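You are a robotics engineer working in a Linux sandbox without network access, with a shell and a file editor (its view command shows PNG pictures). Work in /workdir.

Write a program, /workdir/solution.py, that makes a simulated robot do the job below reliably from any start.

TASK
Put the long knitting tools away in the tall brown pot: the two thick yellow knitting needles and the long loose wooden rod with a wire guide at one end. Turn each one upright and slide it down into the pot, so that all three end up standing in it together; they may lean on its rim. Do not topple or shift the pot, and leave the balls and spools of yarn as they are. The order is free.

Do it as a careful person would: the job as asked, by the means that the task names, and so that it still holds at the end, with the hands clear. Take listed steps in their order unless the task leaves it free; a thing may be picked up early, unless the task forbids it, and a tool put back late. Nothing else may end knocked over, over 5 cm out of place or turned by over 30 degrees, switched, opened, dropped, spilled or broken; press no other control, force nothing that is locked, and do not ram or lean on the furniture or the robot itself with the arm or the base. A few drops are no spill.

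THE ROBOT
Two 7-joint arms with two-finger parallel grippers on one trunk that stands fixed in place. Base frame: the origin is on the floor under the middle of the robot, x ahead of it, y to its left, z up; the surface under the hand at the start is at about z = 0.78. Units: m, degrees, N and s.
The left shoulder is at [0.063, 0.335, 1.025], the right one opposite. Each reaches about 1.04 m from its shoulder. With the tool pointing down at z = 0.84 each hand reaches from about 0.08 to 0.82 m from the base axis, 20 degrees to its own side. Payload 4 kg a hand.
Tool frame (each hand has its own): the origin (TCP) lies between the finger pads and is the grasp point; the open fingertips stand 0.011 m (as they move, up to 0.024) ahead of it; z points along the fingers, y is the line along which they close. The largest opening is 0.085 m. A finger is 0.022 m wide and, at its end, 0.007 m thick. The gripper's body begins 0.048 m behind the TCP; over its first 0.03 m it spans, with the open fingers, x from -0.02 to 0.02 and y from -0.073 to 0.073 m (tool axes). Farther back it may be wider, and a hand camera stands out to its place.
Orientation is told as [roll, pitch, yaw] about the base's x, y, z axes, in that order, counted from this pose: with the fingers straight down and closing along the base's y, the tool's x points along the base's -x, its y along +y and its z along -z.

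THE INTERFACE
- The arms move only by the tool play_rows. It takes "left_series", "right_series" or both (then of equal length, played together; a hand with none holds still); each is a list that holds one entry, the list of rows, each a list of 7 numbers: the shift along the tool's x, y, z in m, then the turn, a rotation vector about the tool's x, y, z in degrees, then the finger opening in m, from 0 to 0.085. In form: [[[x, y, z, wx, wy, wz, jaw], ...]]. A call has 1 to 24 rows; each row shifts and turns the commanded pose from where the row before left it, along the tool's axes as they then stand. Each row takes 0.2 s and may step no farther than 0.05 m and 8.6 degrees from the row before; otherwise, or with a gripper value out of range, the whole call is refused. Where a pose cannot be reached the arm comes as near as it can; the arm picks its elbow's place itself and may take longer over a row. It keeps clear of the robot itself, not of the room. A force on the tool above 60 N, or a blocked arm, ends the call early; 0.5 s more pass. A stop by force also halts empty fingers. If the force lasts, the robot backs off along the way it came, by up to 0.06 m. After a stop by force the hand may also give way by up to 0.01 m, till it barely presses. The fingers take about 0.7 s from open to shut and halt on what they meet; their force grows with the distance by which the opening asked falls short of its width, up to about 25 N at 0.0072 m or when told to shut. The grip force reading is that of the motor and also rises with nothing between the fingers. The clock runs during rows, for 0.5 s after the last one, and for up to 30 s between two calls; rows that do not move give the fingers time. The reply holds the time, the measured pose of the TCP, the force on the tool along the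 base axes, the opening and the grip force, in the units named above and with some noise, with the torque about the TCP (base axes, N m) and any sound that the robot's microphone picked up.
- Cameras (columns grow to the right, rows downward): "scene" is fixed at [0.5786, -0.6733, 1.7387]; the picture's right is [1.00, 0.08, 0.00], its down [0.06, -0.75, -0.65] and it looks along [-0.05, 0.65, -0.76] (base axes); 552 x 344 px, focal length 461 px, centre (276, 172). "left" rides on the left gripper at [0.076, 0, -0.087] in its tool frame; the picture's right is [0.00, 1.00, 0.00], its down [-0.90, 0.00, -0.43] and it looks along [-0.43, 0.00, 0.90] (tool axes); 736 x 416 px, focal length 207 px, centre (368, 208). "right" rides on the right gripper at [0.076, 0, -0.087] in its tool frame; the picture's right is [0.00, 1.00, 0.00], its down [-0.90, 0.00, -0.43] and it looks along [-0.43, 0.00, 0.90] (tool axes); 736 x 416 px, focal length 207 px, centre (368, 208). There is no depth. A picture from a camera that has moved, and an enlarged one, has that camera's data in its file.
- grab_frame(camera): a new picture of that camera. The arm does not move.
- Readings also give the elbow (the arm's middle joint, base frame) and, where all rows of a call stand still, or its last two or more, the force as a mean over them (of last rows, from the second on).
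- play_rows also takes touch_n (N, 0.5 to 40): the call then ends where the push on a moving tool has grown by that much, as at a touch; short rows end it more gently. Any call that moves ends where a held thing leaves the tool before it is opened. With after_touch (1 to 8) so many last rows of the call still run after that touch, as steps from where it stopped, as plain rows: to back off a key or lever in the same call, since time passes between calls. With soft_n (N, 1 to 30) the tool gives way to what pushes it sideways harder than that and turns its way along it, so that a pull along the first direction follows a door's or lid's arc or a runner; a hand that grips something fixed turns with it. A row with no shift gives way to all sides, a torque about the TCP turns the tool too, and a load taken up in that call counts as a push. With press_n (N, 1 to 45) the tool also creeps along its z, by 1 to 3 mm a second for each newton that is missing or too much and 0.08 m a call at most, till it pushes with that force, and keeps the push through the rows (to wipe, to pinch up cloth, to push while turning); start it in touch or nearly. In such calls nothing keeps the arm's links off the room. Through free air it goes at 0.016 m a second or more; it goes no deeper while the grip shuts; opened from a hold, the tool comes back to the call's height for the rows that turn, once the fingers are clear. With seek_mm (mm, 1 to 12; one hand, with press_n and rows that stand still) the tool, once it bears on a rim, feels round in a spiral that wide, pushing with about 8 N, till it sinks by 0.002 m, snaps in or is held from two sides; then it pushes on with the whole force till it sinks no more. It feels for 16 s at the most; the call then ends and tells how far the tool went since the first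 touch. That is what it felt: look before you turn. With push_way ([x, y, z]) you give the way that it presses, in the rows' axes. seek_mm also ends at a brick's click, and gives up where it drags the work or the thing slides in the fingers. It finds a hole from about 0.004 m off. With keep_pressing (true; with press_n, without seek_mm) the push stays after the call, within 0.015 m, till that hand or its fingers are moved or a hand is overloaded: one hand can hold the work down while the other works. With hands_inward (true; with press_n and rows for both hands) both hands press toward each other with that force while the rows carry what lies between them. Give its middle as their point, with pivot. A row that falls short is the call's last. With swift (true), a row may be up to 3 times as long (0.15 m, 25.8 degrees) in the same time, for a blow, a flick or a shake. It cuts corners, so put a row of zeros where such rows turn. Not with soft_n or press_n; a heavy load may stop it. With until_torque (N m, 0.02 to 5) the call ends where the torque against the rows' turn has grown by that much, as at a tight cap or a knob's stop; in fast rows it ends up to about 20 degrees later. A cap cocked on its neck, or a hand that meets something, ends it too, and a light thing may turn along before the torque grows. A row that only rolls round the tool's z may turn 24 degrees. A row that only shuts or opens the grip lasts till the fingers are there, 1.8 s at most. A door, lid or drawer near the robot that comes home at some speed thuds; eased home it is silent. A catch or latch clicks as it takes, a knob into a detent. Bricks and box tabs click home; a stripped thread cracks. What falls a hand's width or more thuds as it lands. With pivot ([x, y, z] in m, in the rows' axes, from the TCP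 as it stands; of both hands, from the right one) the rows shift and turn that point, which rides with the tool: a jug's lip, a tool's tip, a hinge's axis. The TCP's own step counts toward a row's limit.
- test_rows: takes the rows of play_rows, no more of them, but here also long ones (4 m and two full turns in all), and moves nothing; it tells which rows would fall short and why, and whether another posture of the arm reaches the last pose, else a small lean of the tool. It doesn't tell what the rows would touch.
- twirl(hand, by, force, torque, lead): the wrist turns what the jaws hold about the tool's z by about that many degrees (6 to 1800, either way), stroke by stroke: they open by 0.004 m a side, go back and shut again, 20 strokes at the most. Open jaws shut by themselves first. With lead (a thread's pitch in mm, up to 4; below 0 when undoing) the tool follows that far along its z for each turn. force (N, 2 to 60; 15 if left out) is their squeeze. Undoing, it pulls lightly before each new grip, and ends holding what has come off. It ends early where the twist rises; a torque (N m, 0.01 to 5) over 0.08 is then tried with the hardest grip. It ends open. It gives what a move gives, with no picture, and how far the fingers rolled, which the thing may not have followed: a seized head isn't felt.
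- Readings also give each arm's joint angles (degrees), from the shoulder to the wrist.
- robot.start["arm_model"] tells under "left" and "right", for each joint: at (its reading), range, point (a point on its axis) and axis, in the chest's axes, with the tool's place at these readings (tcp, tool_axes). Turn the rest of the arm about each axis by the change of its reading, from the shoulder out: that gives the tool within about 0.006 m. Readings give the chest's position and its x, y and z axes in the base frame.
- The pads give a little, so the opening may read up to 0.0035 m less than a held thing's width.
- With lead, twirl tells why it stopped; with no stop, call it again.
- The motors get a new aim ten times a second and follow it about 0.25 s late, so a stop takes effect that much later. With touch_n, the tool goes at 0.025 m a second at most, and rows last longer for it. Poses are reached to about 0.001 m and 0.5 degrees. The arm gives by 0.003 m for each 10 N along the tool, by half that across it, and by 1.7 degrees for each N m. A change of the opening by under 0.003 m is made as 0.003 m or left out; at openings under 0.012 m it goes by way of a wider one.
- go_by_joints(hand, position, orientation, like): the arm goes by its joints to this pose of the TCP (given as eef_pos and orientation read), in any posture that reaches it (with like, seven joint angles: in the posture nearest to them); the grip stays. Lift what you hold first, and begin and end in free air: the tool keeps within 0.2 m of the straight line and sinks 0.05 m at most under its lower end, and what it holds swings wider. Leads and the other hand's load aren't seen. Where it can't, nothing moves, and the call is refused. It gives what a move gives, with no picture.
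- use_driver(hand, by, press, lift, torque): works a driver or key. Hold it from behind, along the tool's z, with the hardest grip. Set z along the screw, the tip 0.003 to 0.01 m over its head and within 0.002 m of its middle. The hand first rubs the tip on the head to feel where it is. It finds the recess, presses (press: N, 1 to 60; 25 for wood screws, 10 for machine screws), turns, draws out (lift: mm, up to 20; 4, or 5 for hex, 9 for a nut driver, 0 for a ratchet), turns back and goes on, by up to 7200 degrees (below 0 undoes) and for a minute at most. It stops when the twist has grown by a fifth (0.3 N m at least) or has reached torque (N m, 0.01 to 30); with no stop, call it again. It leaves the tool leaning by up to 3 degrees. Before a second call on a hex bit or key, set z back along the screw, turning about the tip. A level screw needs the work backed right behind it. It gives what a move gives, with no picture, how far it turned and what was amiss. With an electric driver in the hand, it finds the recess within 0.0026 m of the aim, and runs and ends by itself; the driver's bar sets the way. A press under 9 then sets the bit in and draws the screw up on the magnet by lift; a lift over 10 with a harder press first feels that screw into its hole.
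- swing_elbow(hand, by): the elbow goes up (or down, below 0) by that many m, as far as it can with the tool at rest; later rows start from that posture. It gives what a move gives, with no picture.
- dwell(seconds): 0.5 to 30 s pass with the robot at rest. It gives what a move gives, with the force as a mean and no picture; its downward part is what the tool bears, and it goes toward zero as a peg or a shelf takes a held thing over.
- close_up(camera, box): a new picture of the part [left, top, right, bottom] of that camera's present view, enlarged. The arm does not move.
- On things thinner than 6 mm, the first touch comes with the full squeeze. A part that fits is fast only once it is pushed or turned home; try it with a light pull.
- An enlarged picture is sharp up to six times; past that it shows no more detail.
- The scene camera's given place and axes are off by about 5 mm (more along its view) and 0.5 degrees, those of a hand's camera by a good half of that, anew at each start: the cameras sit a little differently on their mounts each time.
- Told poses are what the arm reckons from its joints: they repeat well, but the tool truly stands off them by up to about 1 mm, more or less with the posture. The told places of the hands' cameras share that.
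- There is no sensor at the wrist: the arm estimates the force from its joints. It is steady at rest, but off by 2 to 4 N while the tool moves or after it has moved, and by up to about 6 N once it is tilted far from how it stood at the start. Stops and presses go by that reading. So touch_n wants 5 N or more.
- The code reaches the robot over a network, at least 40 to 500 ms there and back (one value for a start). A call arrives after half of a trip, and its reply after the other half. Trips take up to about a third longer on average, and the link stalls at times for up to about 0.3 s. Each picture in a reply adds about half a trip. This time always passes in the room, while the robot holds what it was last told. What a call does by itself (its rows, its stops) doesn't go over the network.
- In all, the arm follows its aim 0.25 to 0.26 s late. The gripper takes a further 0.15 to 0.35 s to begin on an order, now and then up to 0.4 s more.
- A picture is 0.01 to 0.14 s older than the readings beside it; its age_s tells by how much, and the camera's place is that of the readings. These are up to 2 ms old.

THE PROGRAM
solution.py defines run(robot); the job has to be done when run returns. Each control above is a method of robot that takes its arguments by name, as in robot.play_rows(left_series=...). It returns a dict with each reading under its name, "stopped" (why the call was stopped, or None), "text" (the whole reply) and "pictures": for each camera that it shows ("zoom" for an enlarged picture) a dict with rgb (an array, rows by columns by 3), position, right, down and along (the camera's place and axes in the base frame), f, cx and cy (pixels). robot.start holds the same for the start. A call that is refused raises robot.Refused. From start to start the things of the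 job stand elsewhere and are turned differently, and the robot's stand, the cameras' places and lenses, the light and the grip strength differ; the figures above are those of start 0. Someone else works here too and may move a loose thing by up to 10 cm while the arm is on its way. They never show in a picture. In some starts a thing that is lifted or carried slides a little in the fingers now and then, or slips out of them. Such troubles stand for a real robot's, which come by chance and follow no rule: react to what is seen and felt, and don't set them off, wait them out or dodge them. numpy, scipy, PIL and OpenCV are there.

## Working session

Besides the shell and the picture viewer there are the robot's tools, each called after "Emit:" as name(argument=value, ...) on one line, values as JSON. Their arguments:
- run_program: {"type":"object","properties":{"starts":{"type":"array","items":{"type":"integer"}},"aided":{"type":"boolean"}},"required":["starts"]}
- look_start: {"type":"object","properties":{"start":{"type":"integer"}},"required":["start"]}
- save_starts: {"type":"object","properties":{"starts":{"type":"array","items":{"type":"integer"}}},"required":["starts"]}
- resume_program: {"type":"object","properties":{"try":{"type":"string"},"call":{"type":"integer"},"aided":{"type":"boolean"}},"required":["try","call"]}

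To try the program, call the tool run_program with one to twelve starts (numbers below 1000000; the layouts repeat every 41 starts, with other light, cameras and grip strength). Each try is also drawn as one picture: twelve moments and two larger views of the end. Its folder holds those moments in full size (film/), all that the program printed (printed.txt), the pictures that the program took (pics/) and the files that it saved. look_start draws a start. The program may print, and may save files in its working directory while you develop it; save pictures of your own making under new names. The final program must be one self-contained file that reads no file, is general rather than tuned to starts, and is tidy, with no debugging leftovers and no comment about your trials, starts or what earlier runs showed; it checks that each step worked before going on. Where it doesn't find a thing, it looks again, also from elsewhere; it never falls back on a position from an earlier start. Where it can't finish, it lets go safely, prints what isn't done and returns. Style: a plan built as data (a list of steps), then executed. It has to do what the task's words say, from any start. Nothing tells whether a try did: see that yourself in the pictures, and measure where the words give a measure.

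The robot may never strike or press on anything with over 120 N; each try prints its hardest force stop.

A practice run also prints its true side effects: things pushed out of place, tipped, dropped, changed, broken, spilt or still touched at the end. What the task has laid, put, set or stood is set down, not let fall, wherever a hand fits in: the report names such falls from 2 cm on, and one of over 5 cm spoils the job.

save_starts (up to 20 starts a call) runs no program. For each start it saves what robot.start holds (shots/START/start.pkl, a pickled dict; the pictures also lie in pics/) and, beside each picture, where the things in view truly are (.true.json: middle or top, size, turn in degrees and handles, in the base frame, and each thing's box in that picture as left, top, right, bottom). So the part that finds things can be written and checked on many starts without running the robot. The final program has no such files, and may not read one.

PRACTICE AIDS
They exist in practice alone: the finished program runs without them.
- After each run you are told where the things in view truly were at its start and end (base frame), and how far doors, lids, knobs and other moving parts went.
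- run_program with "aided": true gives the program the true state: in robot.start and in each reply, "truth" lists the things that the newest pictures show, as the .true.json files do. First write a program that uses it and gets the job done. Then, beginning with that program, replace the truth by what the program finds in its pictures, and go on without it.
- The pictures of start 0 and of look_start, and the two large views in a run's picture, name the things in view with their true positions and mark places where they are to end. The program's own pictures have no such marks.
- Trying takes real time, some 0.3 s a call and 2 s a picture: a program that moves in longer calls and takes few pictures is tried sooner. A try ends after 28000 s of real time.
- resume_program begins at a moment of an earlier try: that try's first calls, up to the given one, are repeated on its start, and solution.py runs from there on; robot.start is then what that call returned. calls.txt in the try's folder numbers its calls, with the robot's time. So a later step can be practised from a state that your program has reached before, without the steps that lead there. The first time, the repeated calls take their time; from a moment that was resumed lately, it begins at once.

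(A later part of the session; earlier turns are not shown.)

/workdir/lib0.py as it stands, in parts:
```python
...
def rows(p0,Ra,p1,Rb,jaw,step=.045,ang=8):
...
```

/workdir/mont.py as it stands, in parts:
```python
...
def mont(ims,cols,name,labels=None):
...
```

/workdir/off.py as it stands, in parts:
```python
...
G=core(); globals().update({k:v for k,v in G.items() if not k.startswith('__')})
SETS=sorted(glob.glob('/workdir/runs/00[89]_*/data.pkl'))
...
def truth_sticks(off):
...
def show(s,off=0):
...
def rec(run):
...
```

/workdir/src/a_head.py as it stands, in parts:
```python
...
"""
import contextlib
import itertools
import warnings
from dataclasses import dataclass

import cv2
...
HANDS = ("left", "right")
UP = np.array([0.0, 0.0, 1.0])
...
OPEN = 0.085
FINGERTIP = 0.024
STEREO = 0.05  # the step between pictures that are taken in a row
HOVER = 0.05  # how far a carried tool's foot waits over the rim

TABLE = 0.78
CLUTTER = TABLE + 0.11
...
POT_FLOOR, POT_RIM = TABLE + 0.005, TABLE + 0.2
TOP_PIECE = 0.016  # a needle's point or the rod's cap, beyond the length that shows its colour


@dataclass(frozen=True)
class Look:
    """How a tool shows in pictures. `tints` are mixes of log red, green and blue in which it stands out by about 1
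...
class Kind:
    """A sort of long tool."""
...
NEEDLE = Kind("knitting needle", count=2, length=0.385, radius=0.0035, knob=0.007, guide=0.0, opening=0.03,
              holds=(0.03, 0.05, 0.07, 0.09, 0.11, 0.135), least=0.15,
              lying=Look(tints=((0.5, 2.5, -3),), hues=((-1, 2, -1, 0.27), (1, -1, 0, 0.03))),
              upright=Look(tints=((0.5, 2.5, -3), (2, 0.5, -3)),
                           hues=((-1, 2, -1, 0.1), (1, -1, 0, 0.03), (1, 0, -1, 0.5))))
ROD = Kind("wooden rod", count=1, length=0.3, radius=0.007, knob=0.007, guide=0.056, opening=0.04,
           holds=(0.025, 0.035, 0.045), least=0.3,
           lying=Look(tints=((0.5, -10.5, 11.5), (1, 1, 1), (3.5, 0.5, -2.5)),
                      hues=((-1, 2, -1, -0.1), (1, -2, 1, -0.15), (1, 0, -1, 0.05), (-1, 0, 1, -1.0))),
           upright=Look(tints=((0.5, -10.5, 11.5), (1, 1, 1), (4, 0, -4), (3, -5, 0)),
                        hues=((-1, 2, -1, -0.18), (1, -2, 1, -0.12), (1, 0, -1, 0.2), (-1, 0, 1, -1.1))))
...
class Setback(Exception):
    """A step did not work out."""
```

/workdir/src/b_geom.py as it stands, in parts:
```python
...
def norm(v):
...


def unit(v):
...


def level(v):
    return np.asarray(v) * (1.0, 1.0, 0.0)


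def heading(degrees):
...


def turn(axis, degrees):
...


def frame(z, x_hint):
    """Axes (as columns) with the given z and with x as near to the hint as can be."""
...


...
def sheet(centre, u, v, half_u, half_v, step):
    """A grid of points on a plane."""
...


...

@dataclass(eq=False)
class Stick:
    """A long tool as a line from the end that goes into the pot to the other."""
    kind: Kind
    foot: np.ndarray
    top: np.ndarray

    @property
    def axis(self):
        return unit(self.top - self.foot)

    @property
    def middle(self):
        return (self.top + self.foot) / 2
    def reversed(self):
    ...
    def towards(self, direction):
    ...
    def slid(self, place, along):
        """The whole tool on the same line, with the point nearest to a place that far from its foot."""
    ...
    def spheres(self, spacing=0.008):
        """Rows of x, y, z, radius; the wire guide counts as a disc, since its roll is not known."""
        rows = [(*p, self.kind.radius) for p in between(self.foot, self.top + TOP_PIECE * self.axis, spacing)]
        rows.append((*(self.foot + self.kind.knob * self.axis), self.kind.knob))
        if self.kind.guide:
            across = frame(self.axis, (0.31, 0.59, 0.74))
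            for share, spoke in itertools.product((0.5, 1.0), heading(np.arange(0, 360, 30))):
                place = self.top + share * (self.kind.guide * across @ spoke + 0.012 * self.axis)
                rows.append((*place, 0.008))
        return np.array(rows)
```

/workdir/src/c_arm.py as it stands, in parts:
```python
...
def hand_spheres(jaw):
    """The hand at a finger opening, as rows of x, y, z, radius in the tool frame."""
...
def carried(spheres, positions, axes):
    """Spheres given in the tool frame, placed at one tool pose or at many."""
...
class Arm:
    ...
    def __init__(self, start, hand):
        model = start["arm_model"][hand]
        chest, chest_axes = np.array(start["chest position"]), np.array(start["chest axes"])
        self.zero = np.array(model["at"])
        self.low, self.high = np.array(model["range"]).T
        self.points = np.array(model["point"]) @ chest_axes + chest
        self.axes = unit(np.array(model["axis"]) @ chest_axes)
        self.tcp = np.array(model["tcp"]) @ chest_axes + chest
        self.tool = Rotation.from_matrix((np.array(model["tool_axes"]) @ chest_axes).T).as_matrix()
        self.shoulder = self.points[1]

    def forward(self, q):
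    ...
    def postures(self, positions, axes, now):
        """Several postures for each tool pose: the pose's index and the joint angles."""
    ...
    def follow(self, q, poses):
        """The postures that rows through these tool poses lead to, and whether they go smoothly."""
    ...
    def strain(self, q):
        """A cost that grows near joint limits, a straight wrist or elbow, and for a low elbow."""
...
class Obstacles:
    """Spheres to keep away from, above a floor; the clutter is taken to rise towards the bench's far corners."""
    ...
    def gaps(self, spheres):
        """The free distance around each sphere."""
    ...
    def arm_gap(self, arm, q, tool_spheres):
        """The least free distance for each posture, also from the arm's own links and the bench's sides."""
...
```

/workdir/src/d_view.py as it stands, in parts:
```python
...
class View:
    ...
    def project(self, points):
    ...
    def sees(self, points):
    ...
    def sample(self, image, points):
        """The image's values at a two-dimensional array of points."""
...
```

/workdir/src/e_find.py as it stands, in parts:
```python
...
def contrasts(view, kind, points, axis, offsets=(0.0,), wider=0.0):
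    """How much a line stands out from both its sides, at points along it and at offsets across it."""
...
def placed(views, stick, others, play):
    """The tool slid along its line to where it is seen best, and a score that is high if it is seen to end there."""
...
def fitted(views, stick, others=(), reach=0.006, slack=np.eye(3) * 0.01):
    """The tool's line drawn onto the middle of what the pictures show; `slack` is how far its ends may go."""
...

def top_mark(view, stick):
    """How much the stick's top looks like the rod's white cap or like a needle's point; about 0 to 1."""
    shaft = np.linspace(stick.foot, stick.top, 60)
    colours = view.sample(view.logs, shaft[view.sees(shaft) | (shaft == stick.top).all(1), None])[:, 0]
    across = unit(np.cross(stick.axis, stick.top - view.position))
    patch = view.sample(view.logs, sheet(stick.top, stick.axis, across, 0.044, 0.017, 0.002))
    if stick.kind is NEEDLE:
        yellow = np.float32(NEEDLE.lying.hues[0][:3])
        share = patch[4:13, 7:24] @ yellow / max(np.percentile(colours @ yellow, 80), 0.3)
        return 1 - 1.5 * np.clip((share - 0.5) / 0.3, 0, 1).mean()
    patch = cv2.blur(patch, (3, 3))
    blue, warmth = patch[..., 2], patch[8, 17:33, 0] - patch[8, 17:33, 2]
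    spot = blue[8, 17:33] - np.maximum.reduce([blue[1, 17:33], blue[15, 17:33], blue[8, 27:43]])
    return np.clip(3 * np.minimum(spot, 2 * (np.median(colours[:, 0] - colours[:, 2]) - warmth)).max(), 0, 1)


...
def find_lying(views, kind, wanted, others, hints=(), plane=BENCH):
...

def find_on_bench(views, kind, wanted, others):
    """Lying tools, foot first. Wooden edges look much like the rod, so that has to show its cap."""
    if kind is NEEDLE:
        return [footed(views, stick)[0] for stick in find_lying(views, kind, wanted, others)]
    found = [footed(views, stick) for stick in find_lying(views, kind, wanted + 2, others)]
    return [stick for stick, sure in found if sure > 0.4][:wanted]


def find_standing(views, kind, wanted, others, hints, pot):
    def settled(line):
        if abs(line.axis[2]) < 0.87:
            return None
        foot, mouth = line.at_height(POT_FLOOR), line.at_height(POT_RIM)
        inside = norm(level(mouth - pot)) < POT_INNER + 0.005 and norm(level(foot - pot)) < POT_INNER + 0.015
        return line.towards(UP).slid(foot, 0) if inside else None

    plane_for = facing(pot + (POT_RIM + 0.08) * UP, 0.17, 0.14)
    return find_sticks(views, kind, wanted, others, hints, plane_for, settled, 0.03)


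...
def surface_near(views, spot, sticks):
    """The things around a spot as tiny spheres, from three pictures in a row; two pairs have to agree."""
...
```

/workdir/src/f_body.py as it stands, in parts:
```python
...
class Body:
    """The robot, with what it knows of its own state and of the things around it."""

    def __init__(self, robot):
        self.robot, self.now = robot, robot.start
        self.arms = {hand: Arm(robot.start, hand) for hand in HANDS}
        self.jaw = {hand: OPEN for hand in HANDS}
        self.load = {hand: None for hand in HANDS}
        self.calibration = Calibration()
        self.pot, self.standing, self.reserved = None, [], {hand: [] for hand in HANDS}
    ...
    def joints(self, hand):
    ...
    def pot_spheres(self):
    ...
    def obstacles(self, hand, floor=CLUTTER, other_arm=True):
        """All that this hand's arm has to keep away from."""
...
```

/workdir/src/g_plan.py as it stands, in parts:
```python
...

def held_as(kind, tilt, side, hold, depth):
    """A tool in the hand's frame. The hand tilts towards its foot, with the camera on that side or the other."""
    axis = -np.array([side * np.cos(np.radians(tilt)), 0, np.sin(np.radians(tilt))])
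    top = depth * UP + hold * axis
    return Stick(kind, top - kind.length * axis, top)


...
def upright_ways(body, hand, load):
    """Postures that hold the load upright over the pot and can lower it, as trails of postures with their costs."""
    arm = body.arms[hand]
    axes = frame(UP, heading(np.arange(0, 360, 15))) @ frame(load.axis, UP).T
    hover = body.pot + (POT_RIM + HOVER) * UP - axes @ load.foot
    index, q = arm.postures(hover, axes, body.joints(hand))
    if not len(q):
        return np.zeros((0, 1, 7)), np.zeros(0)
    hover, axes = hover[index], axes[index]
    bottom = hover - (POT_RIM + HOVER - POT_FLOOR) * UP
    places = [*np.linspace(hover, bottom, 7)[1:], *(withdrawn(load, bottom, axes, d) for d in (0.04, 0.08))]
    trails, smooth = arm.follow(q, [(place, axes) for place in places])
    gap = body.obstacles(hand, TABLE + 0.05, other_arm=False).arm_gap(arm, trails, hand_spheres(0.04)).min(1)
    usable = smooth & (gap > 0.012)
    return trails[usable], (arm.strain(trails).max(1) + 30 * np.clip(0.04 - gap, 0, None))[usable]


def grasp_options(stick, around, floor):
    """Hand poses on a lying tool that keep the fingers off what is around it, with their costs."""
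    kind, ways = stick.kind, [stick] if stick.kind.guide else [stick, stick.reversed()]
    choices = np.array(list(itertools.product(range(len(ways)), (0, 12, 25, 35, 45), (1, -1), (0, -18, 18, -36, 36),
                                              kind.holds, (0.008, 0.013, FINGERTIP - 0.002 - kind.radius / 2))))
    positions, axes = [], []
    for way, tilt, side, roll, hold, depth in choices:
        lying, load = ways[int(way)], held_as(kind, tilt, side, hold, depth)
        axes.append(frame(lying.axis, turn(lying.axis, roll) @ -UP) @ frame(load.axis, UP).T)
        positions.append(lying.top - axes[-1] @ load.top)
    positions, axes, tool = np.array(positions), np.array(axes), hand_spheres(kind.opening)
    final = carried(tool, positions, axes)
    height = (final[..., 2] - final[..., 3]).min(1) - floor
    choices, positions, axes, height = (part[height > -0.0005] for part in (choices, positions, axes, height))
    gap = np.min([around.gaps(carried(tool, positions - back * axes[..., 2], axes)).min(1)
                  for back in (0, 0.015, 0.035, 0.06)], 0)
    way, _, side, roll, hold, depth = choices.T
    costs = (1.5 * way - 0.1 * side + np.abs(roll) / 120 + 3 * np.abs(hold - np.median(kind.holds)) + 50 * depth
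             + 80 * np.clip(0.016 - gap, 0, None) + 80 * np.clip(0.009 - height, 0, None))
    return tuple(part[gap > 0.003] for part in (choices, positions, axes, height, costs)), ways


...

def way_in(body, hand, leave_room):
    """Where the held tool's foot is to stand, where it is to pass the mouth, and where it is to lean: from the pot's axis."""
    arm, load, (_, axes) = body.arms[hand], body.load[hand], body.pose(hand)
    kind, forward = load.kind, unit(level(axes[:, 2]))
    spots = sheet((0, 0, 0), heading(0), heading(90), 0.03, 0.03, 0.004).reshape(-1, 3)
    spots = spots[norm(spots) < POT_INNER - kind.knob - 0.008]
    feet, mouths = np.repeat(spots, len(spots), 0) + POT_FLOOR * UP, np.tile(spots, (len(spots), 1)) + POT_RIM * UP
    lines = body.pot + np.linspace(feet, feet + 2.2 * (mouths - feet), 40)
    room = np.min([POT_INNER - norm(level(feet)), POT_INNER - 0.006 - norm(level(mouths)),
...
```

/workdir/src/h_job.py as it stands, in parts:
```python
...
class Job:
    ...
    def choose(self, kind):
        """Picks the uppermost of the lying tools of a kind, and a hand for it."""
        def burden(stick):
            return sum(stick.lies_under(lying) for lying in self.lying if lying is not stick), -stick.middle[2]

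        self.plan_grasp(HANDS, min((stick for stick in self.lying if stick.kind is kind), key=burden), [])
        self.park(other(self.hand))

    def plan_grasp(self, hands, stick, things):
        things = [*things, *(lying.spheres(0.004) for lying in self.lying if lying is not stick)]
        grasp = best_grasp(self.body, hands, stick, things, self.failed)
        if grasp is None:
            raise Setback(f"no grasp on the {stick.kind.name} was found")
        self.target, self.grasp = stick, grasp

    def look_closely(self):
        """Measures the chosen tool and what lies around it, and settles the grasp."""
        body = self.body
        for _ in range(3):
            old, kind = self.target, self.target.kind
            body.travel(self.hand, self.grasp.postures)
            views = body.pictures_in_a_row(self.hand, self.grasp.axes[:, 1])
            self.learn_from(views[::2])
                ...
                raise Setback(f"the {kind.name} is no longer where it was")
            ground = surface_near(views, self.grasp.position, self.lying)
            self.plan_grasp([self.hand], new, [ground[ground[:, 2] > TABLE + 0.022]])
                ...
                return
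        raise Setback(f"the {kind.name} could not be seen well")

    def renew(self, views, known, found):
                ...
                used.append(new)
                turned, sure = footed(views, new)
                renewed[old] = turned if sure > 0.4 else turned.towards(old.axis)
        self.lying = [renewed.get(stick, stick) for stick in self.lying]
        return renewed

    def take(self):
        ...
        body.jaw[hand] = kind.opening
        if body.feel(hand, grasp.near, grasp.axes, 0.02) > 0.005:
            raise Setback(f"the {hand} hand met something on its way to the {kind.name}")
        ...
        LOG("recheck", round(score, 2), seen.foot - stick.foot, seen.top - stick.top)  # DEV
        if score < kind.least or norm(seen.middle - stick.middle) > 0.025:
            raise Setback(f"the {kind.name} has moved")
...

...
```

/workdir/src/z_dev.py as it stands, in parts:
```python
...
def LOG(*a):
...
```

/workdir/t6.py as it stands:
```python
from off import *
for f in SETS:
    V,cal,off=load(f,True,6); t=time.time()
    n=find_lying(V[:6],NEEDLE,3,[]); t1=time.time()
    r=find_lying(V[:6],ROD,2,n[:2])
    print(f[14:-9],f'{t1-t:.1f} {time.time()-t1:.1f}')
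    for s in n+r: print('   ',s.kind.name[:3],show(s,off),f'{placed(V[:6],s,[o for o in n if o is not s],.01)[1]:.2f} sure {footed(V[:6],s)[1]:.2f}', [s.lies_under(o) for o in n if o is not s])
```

```bash
cd /workdir && cat > ed.py <<'EOF'
def sub(path, old, new, count=1):
    path='/workdir/src/'+path; s=open(path).read()
    assert old in s, (path, old[:70])
    open(path,'w').write(s.replace(old,new) if count==0 else s.replace(old,new,count))
def cut(path, a, b, new):
    path='/workdir/src/'+path; s=open(path).read(); i=s.index(a); j=s.index(b,i) if b else len(s)
    open(path,'w').write(s[:i]+new+s[j:])
EOF
python3 - <<'EOF'
from ed import *
cut('a_head.py','ROD = Kind(','KINDS =','''ROD = Kind("wooden rod", count=1, length=0.32, radius=0.007, knob=0.007, guide=0.056, opening=0.04,
           holds=(0.04, 0.05, 0.06), least=0.3,
           lying=Look(tints=((0.5, -10.5, 11.5), (1, 1, 1), (3.5, 0.5, -2.5)),
                      hues=((-1, 2, -1, -0.1), (1, -2, 1, -0.15), (1, 0, -1, 0.05), (-1, 0, 1, -1), (0.5, 0, 0, 2.1))),
           upright=Look(tints=((0.5, -10.5, 11.5), (1, 1, 1), (4, 0, -4), (3, -5, 0)),
                        hues=((-1, 2, -1, -0.18), (1, -2, 1, -0.12), (1, 0, -1, 0.2), (-1, 0, 1, -1.1), (0.5, 0, 0, 2))))
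''')
sub('a_head.py',"TOP_PIECE = 0.016  # a needle's point or the rod's cap, beyond the length that shows its colour","POINT = 0.016  # a needle's point is too thin to show, and comes on top of its length")
sub('a_head.py',"HOVER = 0.05 ","HOVER = 0.055 ")
sub('b_geom.py',"TOP_PIECE","POINT")
sub('b_geom.py',"place = self.top + share * (self.kind.guide * across @ spoke + 0.012 * self.axis)\n                rows.append((*place, 0.008))","rows.append((*(self.top + share * self.kind.guide * across @ spoke), 0.01))")
cut('e_find.py','def top_mark(','BENCH =','''def point_mark(view, stick, patch):
    """About 1 if the yellow at the needle's top is slim like its point, about 0 if it is wide like its knob."""
    shaft, yellow = np.linspace(stick.top, stick.foot, 60), np.float32(NEEDLE.lying.hues[0][:3])
    colours = view.sample(view.logs, shaft[view.sees(shaft), None])
    share = patch[4:13, 7:24] @ yellow / max(np.percentile(colours @ yellow, 80), 0.3)
    return 1 - 1.5 * np.clip((share - 0.5) / 0.3, 0, 1).mean()


def cap_mark(view, stick, patch):
    """About 1 if the rod's top has a spot that is bluer than its surroundings and paler than the wood."""
    shaft, patch = np.linspace(stick.top, stick.foot, 60), cv2.blur(patch, (3, 3))
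    colours = view.sample(view.logs, shaft[view.sees(shaft), None])
    blue, warmth = patch[..., 2], patch[8, 10:28, 0] - patch[8, 10:28, 2]
    spot = blue[8, 10:28] - np.maximum.reduce([blue[1, 10:28], blue[15, 10:28], blue[8, 20:38]])
    return np.clip(3 * np.minimum(spot, 2 * (np.median(colours[..., 0] - colours[..., 2]) - warmth)).max(), 0, 1)


def top_mark(views, stick):
    """How much the tool's top looks as a top should, from 0 to 1; a half if it is not in view."""
    marks, weights = [0.5], [1e-6]
    for view in views:
        if view.sees(stick.top + np.outer((-0.03, 0, 0.012), stick.axis)).all():
            across = unit(np.cross(stick.axis, stick.top - view.position))
            patch = view.sample(view.logs, sheet(stick.top, stick.axis, across, 0.044, 0.017, 0.002))
            marks.append((cap_mark if stick.kind is ROD else point_mark)(view, stick, patch))
            weights.append((view.f / norm(stick.top - view.position)) ** 2)
    return np.average(marks, weights=weights)


def footed(views, stick, margin=0.0):
    """The tool, turned round if its foot looks more like a top than its top does, by a margin."""
    LOG("marks", round(top_mark(views, stick), 2), round(top_mark(views, stick.reversed()), 2))  # DEV
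    return stick.reversed() if top_mark(views, stick.reversed()) > top_mark(views, stick) + margin else stick


''')
cut('e_find.py','def find_on_bench(','def find_standing(','''def find_on_bench(views, kind, wanted, others):
    """Lying tools, foot first. Wooden edges look much like the rod, so that has to show its cap."""
    found = [footed(views, stick) for stick in find_lying(views, kind, wanted + 2 * (kind is ROD), others)]
    return [stick for stick in found if kind is NEEDLE or top_mark(views, stick) > 0.55][:wanted]


''')
sub('h_job.py','''                turned, sure = footed(views, new)
                renewed[old] = turned if sure > 0.4 else turned.towards(old.axis)
''','''                renewed[old] = footed(views, new.towards(old.axis), 0.55)
''')
sub('h_job.py',"norm(seen.middle - stick.middle) > 0.025","norm(seen.middle - stick.middle) > 0.035")
sub('h_job.py','''key=burden), [])''','''key=burden), [], STEREO)''')
sub('h_job.py','''    def plan_grasp(self, hands, stick, things):''','''    def plan_grasp(self, hands, stick, things, sidestep):''')
sub('h_job.py','''things, self.failed)''','''things, self.failed, sidestep)''')
cut('h_job.py','''            ground = surface_near''','''        raise Setback(f"the {kind.name} could not be seen''','''            things = surface_near(views, self.grasp.position, self.lying)
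            things = [things[things[:, 2] > TABLE + 0.022]]
            self.plan_grasp([self.hand], new, things, 0.0)
            around = self.grasp.position + 0.04 * heading(np.arange(0, 360, 60))
            if views[1].sees(around).mean() > 0.8 and norm(self.grasp.position - views[1].position) < 0.36:
                return
            self.plan_grasp([self.hand], new, things, STEREO)
''')
sub('c_arm.py','''        self.shoulder = self.points[1]
''','''        self.shoulder, elbow, wrist = self.points[1::2]
        self.span, self.hand_length = norm(elbow - self.shoulder) + norm(wrist - elbow), norm(self.tcp - wrist)

    def may_reach(self, positions, axes):
        return norm(positions - self.hand_length * axes[..., 2] - self.shoulder) < self.span
''')
cut('g_plan.py','def grasp_options(','def way_in(','''def grasp_options(hand, stick, things):
    """Grasps on a lying tool that keep the fingers off the things around it, cheapest first."""
    kind, options = stick.kind, []
    lowest, around = min(stick.foot[2], stick.top[2]) - kind.radius, Obstacles(things, 0.0, 0.02)
    floor, tool = lowest if lowest < TABLE + 0.02 else TABLE + 0.01, hand_spheres(kind.opening)
    depths = np.array([0.008, 0.013, FINGERTIP - 0.002 - kind.radius / 2])
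    for lying, tilt, side, roll, hold in itertools.product([stick] if kind.guide else [stick, stick.reversed()], TILTS,
                                                           (1, -1), (0, -12, 12, -24, 24, -36, 36), kind.holds):
        load = held_as(kind, tilt, side, hold, 0.0)
        axes = frame(lying.axis, turn(lying.axis, roll) @ -UP) @ frame(load.axis, UP).T
        places = lying.top - axes @ load.top - np.outer(depths, axes[:, 2])
        spheres = carried(tool, places - np.multiply.outer((0, 0.015, 0.035, 0.06), axes[:, 2])[:, None], axes)
        height, gap = (spheres[0, ..., 2] - tool[:, 3]).min(1) - floor, around.gaps(spheres).min((0, 2))
        costs = 50 * depths + 80 * lack(gap, 0.016) + 80 * lack(height, 0.009)
        best = np.argmin(np.where((height > -0.0005) & (gap > 0.003), costs, np.inf))
        if height[best] > -0.0005 and gap[best] > 0.003:
            cost = (costs[best] + 1.5 * (lying is not stick) - 0.1 * side + abs(roll) / 120
                    + 3 * abs(hold - np.median(kind.holds)) + 3 * lack(-axes[2, 2], 0.6))
            options.append(Grasp(hand, lying, places[best], axes, (tilt, side, hold), best == 2, cost))
    return options


def approach_costs(body, hand, grasps, sidestep):
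    """Postures for the start of these grasps' approaches: which grasp each is for, the posture, and its cost."""
    arm, now, tool = body.arms[hand], body.joints(hand), hand_spheres(OPEN)
    ends, axes = np.array([grasp.position for grasp in grasps]), np.array([grasp.axes for grasp in grasps])
    starts = ends - 0.14 * axes[..., 2]
    lowest = (carried(tool, starts, axes)[..., 2] - tool[:, 3]).min(1) - sidestep * np.abs(axes[:, 2, 1])
    starts += lack(lowest, CLUTTER + 0.04)[:, None] * UP
    index, q = arm.postures(starts, axes, now)
    if not len(q):
        return []
    starts, ends, axes = starts[index], ends[index], axes[index]
    places = [starts + side * sidestep * axes[..., 1] for side in (-1, 0, 1, 0) if sidestep]
    places += [*np.linspace(starts, ends - NEAR * axes[..., 2], 4)[1:], *(ends + z * UP for z in (0, 0.06, 0.12, 0.18))]
    trails, smooth = arm.follow(q, [(place, axes) for place in places])
    gap = body.obstacles(hand, TABLE - 0.05, other_arm=False).arm_gap(arm, trails, tool).min(1)
    costs = arm.strain(trails).max(1) + norm(q - now) / 300 + 40 * lack(gap, 0.04)
    return [(grasps[index[i]], q[i], costs[i]) for i in np.flatnonzero(smooth & (gap > 0.015))]


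def best_grasp(body, hands, stick, things, failed, sidestep):
    """The handiest grasp on a lying tool from which it can also be stood in the pot, or None.
    `things` are spheres; `sidestep` is the room for pictures that is wanted where the approach begins."""
    things = np.vstack([*things, body.pot_spheres(), *(standing.spheres() for standing in body.standing)])
    common, found = grasp_options(None, stick, things), []
    for hand in hands:
        @functools.cache
        def ahead(tilt, side, hold):
            return upright_ways(body, hand, held_as(stick.kind, tilt, side, hold, 0.013))[1].min(initial=np.inf)

        options = [replace(grasp, hand=hand) for grasp in common if body.arms[hand].may_reach(grasp.position, grasp.axes)]
        for grasp in options:
            grasp.cost += sum(bad.hand == hand and norm(grasp.position - bad.position) < 0.025 for bad in failed)
        options.sort(key=lambda grasp: grasp.cost)
        for first in range(0, len(options), 40):
            if found and options[first].cost > found[0][2] - 0.3:
                break
            for grasp, q, cost in approach_costs(body, hand, options[first:first + 40], sidestep):
                if not found or grasp.cost + cost < found[0][2] + 0.5:
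                    total = grasp.cost + cost + ahead(*grasp.style)
                    found = sorted(found + [(grasp, q, total)] * bool(np.isfinite(total)), key=lambda way: way[2])
    if not found:
        return None
    best = found[0][0]
    LOG("grasp", best.hand, best.style, "low" * int(best.low), "down", round(-best.axes[2, 2], 2), "own", round(best.cost, 2), "total", round(found[0][2], 2), found[0][1])  # DEV
    best.postures = np.array([q for grasp, q, _ in found if grasp is best])
    return best


''')
sub('g_plan.py','def grasp_options(hand, stick, things):','def grasp_options(stick, things):')
sub('g_plan.py','Grasp(hand, lying, places','Grasp(lying, places')
sub('g_plan.py','grasp_options(None, stick, things)','grasp_options(stick, things)')
sub('g_plan.py','around it, cheapest first.','around it.')
cut('g_plan.py','@dataclass\nclass Grasp','def held_as','''@dataclass(eq=False)
class Grasp:
    stick: Stick
    position: np.ndarray
    axes: np.ndarray
    style: tuple  # tilt, side and hold, as held_as takes them
    low: bool  # the fingertips have to come down to the surface
    cost: float
    hand: str = None
    postures: np.ndarray = None  # from which the approach can begin


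''')
sub('g_plan.py','30 * np.clip(0.04 - gap, 0, None))[usable]','30 * lack(gap, 0.04))[usable]')
sub('h_job.py','grasp.near, grasp.axes','grasp.position - NEAR * grasp.axes[:, 2], grasp.axes')
sub('b_geom.py','def level(v):','''def lack(value, wanted):
    return np.clip(wanted - value, 0, None)


def level(v):''')
sub('a_head.py','import contextlib\n','import contextlib\nimport functools\n')
sub('a_head.py','import dataclass\n','import dataclass, replace\n')
sub('a_head.py','HOVER =','''NEAR = 0.06  # how far before a grasp the hand takes its last look
TILTS = (0, 12, 25, 35, 45)  # of the hand towards the foot of the tool that it holds
HOVER =''')
EOF
cat > t21.py <<'EOF'
from off import *
import sys
G['LOG']=print
for run,i,ft,tp,pot,st in (('012_start10',19,(1.035,-.001,.893),(.727,-.208,.794),(.49,-.26,0),((.468,-.236,.799),(.567,-.328,1.159))),('012_start11',19,(1.099,.209,.897),(.792,0,.797),(.54,-.06,0),((.526,-.052,.797),(.624,-.085,1.167))),('012_start0',19,(1.002,.105,.894),(.693,-.102,.8),(.44,-.16,0),((.428,-.158,.797),(.515,-.194,1.169)))):
    V,rb=rec(run); vs=[V[i],V[i+2],V[i+1]]; s=Stick(NEEDLE,np.array(ft),np.array(tp))
    g=surface_near(vs,s.top-.1*s.axis,[s]); g=g[g[:,2]>TABLE+.022]
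    b=Body(rb); b.now=V[i+2].now; b.pot=np.array(pot); b.standing=[Stick(NEEDLE,*map(np.array,st))]
    print(run, b.arms['right'].span, b.arms['right'].hand_length)
    for hands,things,ss in ((HANDS,[],STEREO),(['right'],[g],0),(['right'],[g],STEREO)):
        t=time.time(); best_grasp(b,hands,s,things,[],ss); print('   ',round(time.time()-t,1))
EOF
python3 t21.py; sed -i 's/sure {footed(V\[:6\],s)\[1\]:.2f}/marks {top_mark(V[:6],s):.2f} {top_mark(V[:6],s.reversed()):.2f}/; s/,True,6)/,"cache")/' t6.py; python3 t6.py | grep woo
```

```text
012_start10 0.735279304861095 0.3095002746363885
grasp right (12, 1, 0.11)  down 0.87 own 0.49 total 0.58 [14.205 38.638 -1.468 73.903  5.956 38.292 14.762]
    2.8
grasp right (0, 1, 0.03) low down 0.97 own 1.82 total 2.46 [ 28.778  49.853  52.27   61.57  -49.168  74.509  51.703]
    2.6
grasp right (0, 1, 0.03) low down 0.97 own 1.82 total 2.46 [ 28.778  49.853  52.27   61.57  -49.168  74.509  51.703]
    2.6
012_start11 0.7352618375988524 0.3095006623579606
grasp right (35, 1, 0.11)  down 0.57 own 0.77 total 1.21 [  1.521  53.667 -11.529  58.996 -51.438  42.239  55.814]
    2.9
grasp right (45, 1, 0.135)  down 0.37 own 2.74 total 3.66 [  5.502  58.731   6.881  61.912 -89.838  56.053  75.146]
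    2.5
grasp right (45, 1, 0.135)  down 0.37 own 2.74 total 3.64 [  5.336  56.592   6.569  60.879 -87.277  56.123  71.362]
    2.5
012_start0 0.735194448939049 0.30950943442847345
grasp right (35, 1, 0.135)  down 0.5 own 1.06 total 1.41 [-12.535  49.825 -12.64   68.716 -59.153  57.845  64.11 ]
    8.0
grasp right (35, 1, 0.135)  down 0.5 own 1.5 total 1.84 [-13.214  52.051 -13.925  70.192 -59.732  55.673  67.467]
    3.3
grasp right (35, 1, 0.135)  down 0.5 own 1.5 total 1.85 [-12.535  49.825 -12.64   68.716 -59.153  57.845  64.11 ]
    3.3
    woo [0.332 0.076 0.794] h=24.6 sl=0.5 0.78 marks 1.00 0.04 [np.False_, np.False_]
    woo [0.937 0.072 0.862] h=12.9 sl=-17.9 0.42 marks 0.18 0.27 [np.False_, np.True_]
    woo [0.331 0.076 0.79 ] h=24.8 sl=0.0 0.78 marks 0.07 1.00 [np.False_, np.False_]
    woo [0.841 0.03  0.869] h=38.5 sl=-9.3 0.48 marks 0.00 0.13 [np.True_, np.False_]
    woo [0.504 0.162 0.776] h=89.5 sl=0.2 0.30 marks 0.00 0.00 [np.False_, np.False_]
    woo [0.498 0.03  0.793] h=-87.4 sl=-5.3 0.40 marks 0.05 0.08 [np.False_, np.False_]
    woo [0.332 0.076 0.791] h=24.7 sl=-0.3 0.76 marks 1.00 0.01 [np.False_, np.False_]
    woo [0.504 0.054 0.779] h=89.4 sl=0.7 0.40 marks 0.04 0.00 [np.False_, np.False_]
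    woo [0.329 0.075 0.786] h=24.8 sl=0.3 0.74 marks 1.00 0.05 [np.False_, np.False_]
    woo [0.504 0.122 0.779] h=-89.7 sl=0.6 0.43 marks 0.04 0.00 [np.False_, np.False_]
    woo [0.329 0.074 0.792] h=24.9 sl=-0.1 0.74 marks 0.06 1.00 [np.False_, np.False_]
    woo [0.876 0.051 0.89 ] h=7.6 sl=-11.1 0.35 marks 0.35 0.11 [np.False_, np.False_]
    woo [0.329 0.075 0.787] h=24.8 sl=0.1 0.66 marks 1.00 0.07 [np.False_, np.False_]
    woo [0.505 0.055 0.78 ] h=89.5 sl=0.2 0.45 marks 0.04 0.01 [np.False_, np.False_]
    woo [0.331 0.075 0.786] h=24.7 sl=0.3 0.72 marks 0.05 1.00 [np.False_, np.False_]
    woo [ 0.846 -0.603  0.79 ] h=89.3 sl=-1.0 0.50 marks 0.06 0.00 [np.False_, np.False_]
    woo [0.334 0.075 0.789] h=24.9 sl=-0.1 0.67 marks 0.04 0.86 [np.False_, np.False_]
    woo [0.506 0.137 0.78 ] h=-89.8 sl=0.9 0.51 marks 0.01 0.00 [np.False_, np.False_]
    woo [0.329 0.074 0.786] h=24.8 sl=0.5 0.74 marks 1.00 0.00 [np.False_, np.False_]
    woo [0.504 0.118 0.779] h=-89.9 sl=0.9 0.31 marks 0.01 0.00 [np.False_, np.False_]
    woo [0.332 0.077 0.793] h=24.8 sl=-0.2 0.65 marks 0.96 0.00 [np.False_, np.False_]
    woo [0.863 0.018 0.856] h=34.5 sl=-14.5 0.41 marks 0.08 0.05 [np.True_, np.True_]
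```

```bash
cd /workdir && cat > t23.py <<'EOF'
from off import *
np.set_printoptions(precision=2,suppress=True,linewidth=250)
for f in SETS:
    V,cal,off=load(f,'cache'); R=truth_sticks(off)[2]; R=R.slid(R.middle,.16); R=fitted(V[:6],R)
    s,sc=placed(V[:6],R,[],.03); out=[]
    pts=np.linspace(R.foot,R.top,20)[2:-3]
    for v in V[:6]:
        ok=v.sees(pts)
        if ok.sum()>4:
            L=np.median(v.sample(v.logs,pts[ok,None])[:,0],0); out.append(f"{v.camera[0]} R{L[0]:.1f} {L[0]-L[1]:.2f} {L[1]-L[2]:.2f} c{np.median(contrasts(v,ROD,pts,R.axis)[ok]):.2f}")
    print(f[17:-9],f'{sc:.2f}',' | '.join(out))
V,cal,off=load(SETS[2],'cache'); G['LOG']=print
for s in find_lying(V[:6],ROD,3,[]): print(show(s,off))
EOF
python3 t23.py
```

```text
_start0 0.76 l R5.6 0.19 0.17 c2.47 | r R5.4 0.19 0.18 c2.71 | l R5.4 0.19 0.19 c2.45 | r R5.5 0.18 0.16 c2.17 | r R5.3 0.20 0.18 c2.20
_start1 0.78 l R5.5 0.17 0.12 c1.76 | r R5.5 0.16 0.15 c2.52 | l R5.5 0.16 0.12 c1.98 | r R5.5 0.19 0.15 c1.99 | r R5.4 0.21 0.16 c2.30
_start10 0.56 l R5.5 0.18 0.23 c1.66 | r R5.6 0.40 0.37 c2.92 | l R5.5 0.17 0.22 c1.42 | l R4.4 0.30 0.25 c0.00 | r R5.6 0.39 0.34 c2.87 | r R5.6 0.38 0.36 c2.73
_start16 0.76 l R5.6 0.10 0.18 c1.70 | r R5.6 0.19 0.20 c2.71 | l R5.6 0.15 0.18 c2.09 | r R5.5 0.21 0.19 c2.54 | r R5.5 0.21 0.19 c2.17
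_start2 0.73 l R5.6 0.13 0.17 c2.88 | r R5.6 0.12 0.20 c3.37 | l R5.5 0.14 0.18 c2.91 | r R5.6 0.13 0.18 c2.57 | r R4.4 0.08 0.05 c0.06
_start23 0.74 l R5.5 0.19 0.17 c2.21 | r R5.5 0.21 0.23 c2.88 | l R5.5 0.17 0.17 c2.41 | r R5.5 0.22 0.23 c2.41 | r R4.2 0.07 0.03 c0.16
_start25 0.66 l R5.5 0.20 0.22 c2.14 | r R5.5 0.20 0.23 c2.77 | l R5.6 0.18 0.20 c2.57 | r R5.6 0.20 0.20 c2.33 | r R4.1 0.06 0.05 c0.00
_start3 0.71 l R5.4 0.19 0.25 c2.32 | r R5.5 0.22 0.27 c2.24 | l R5.3 0.20 0.25 c2.54 | r R5.3 0.24 0.26 c1.54 | r R5.3 0.24 0.25 c1.95
_start30 0.68 l R5.6 0.11 0.12 c1.31 | r R5.6 0.07 0.13 c2.77 | l R5.6 0.08 0.13 c1.47 | l R4.9 0.07 -0.02 c0.01 | r R5.6 0.08 0.14 c2.79 | r R5.5 0.24 0.19 c2.05
_start6 0.75 l R5.5 0.14 0.11 c1.89 | r R5.5 0.19 0.15 c2.40 | l R5.5 0.14 0.11 c2.09 | r R5.5 0.19 0.14 c1.82 | r R5.4 0.20 0.15 c1.60
_start9 0.64 l R5.6 0.03 0.12 c1.61 | r R5.6 0.16 0.12 c2.22 | l R5.6 0.01 0.12 c1.65 | l R4.2 0.04 -0.01 c0.00 | r R5.5 0.17 0.14 c2.34 | r R5.4 0.17 0.12 c0.80
wooden rod guesses 111 scores [0.4  0.72 0.51 0.4 ]
wooden rod guesses 111 scores [0.42 0.71 0.51]
[0.33 0.08 0.79] h=24.8 sl=-0.1
[0.5  0.16 0.78] h=89.5 sl=0.2
[0.5  0.03 0.79] h=-87.3 sl=-6.1
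```

```bash
cd /workdir && cat > t24.py <<'EOF'
from off import *
from mont import mont
ims=[];lab=[]
for k,i in ((2,3),(4,5),(6,5),(10,3)):
    V,cal,off=load(SETS[k],'cache'); R=truth_sticks(off)[2]; v=V[i]
    m=cv2.resize(np.isfinite(v.robot_range).astype(np.uint8),None,fx=4,fy=4,interpolation=0)[:416,:736]
    im=v.rgb.copy(); im[m>0]=im[m>0]//2+np.uint8([0,60,0])
    for p in v.project(np.linspace(R.foot,R.top,12)): cv2.circle(im,tuple(np.int32(np.clip(p,-99,999)).tolist()),2,(255,0,0),-1)
    ims.append(im); lab.append(SETS[k][14:-9])
mont(ims,2,'v/a.png',lab)
EOF
python3 t24.py
```

```text
(no output)
```

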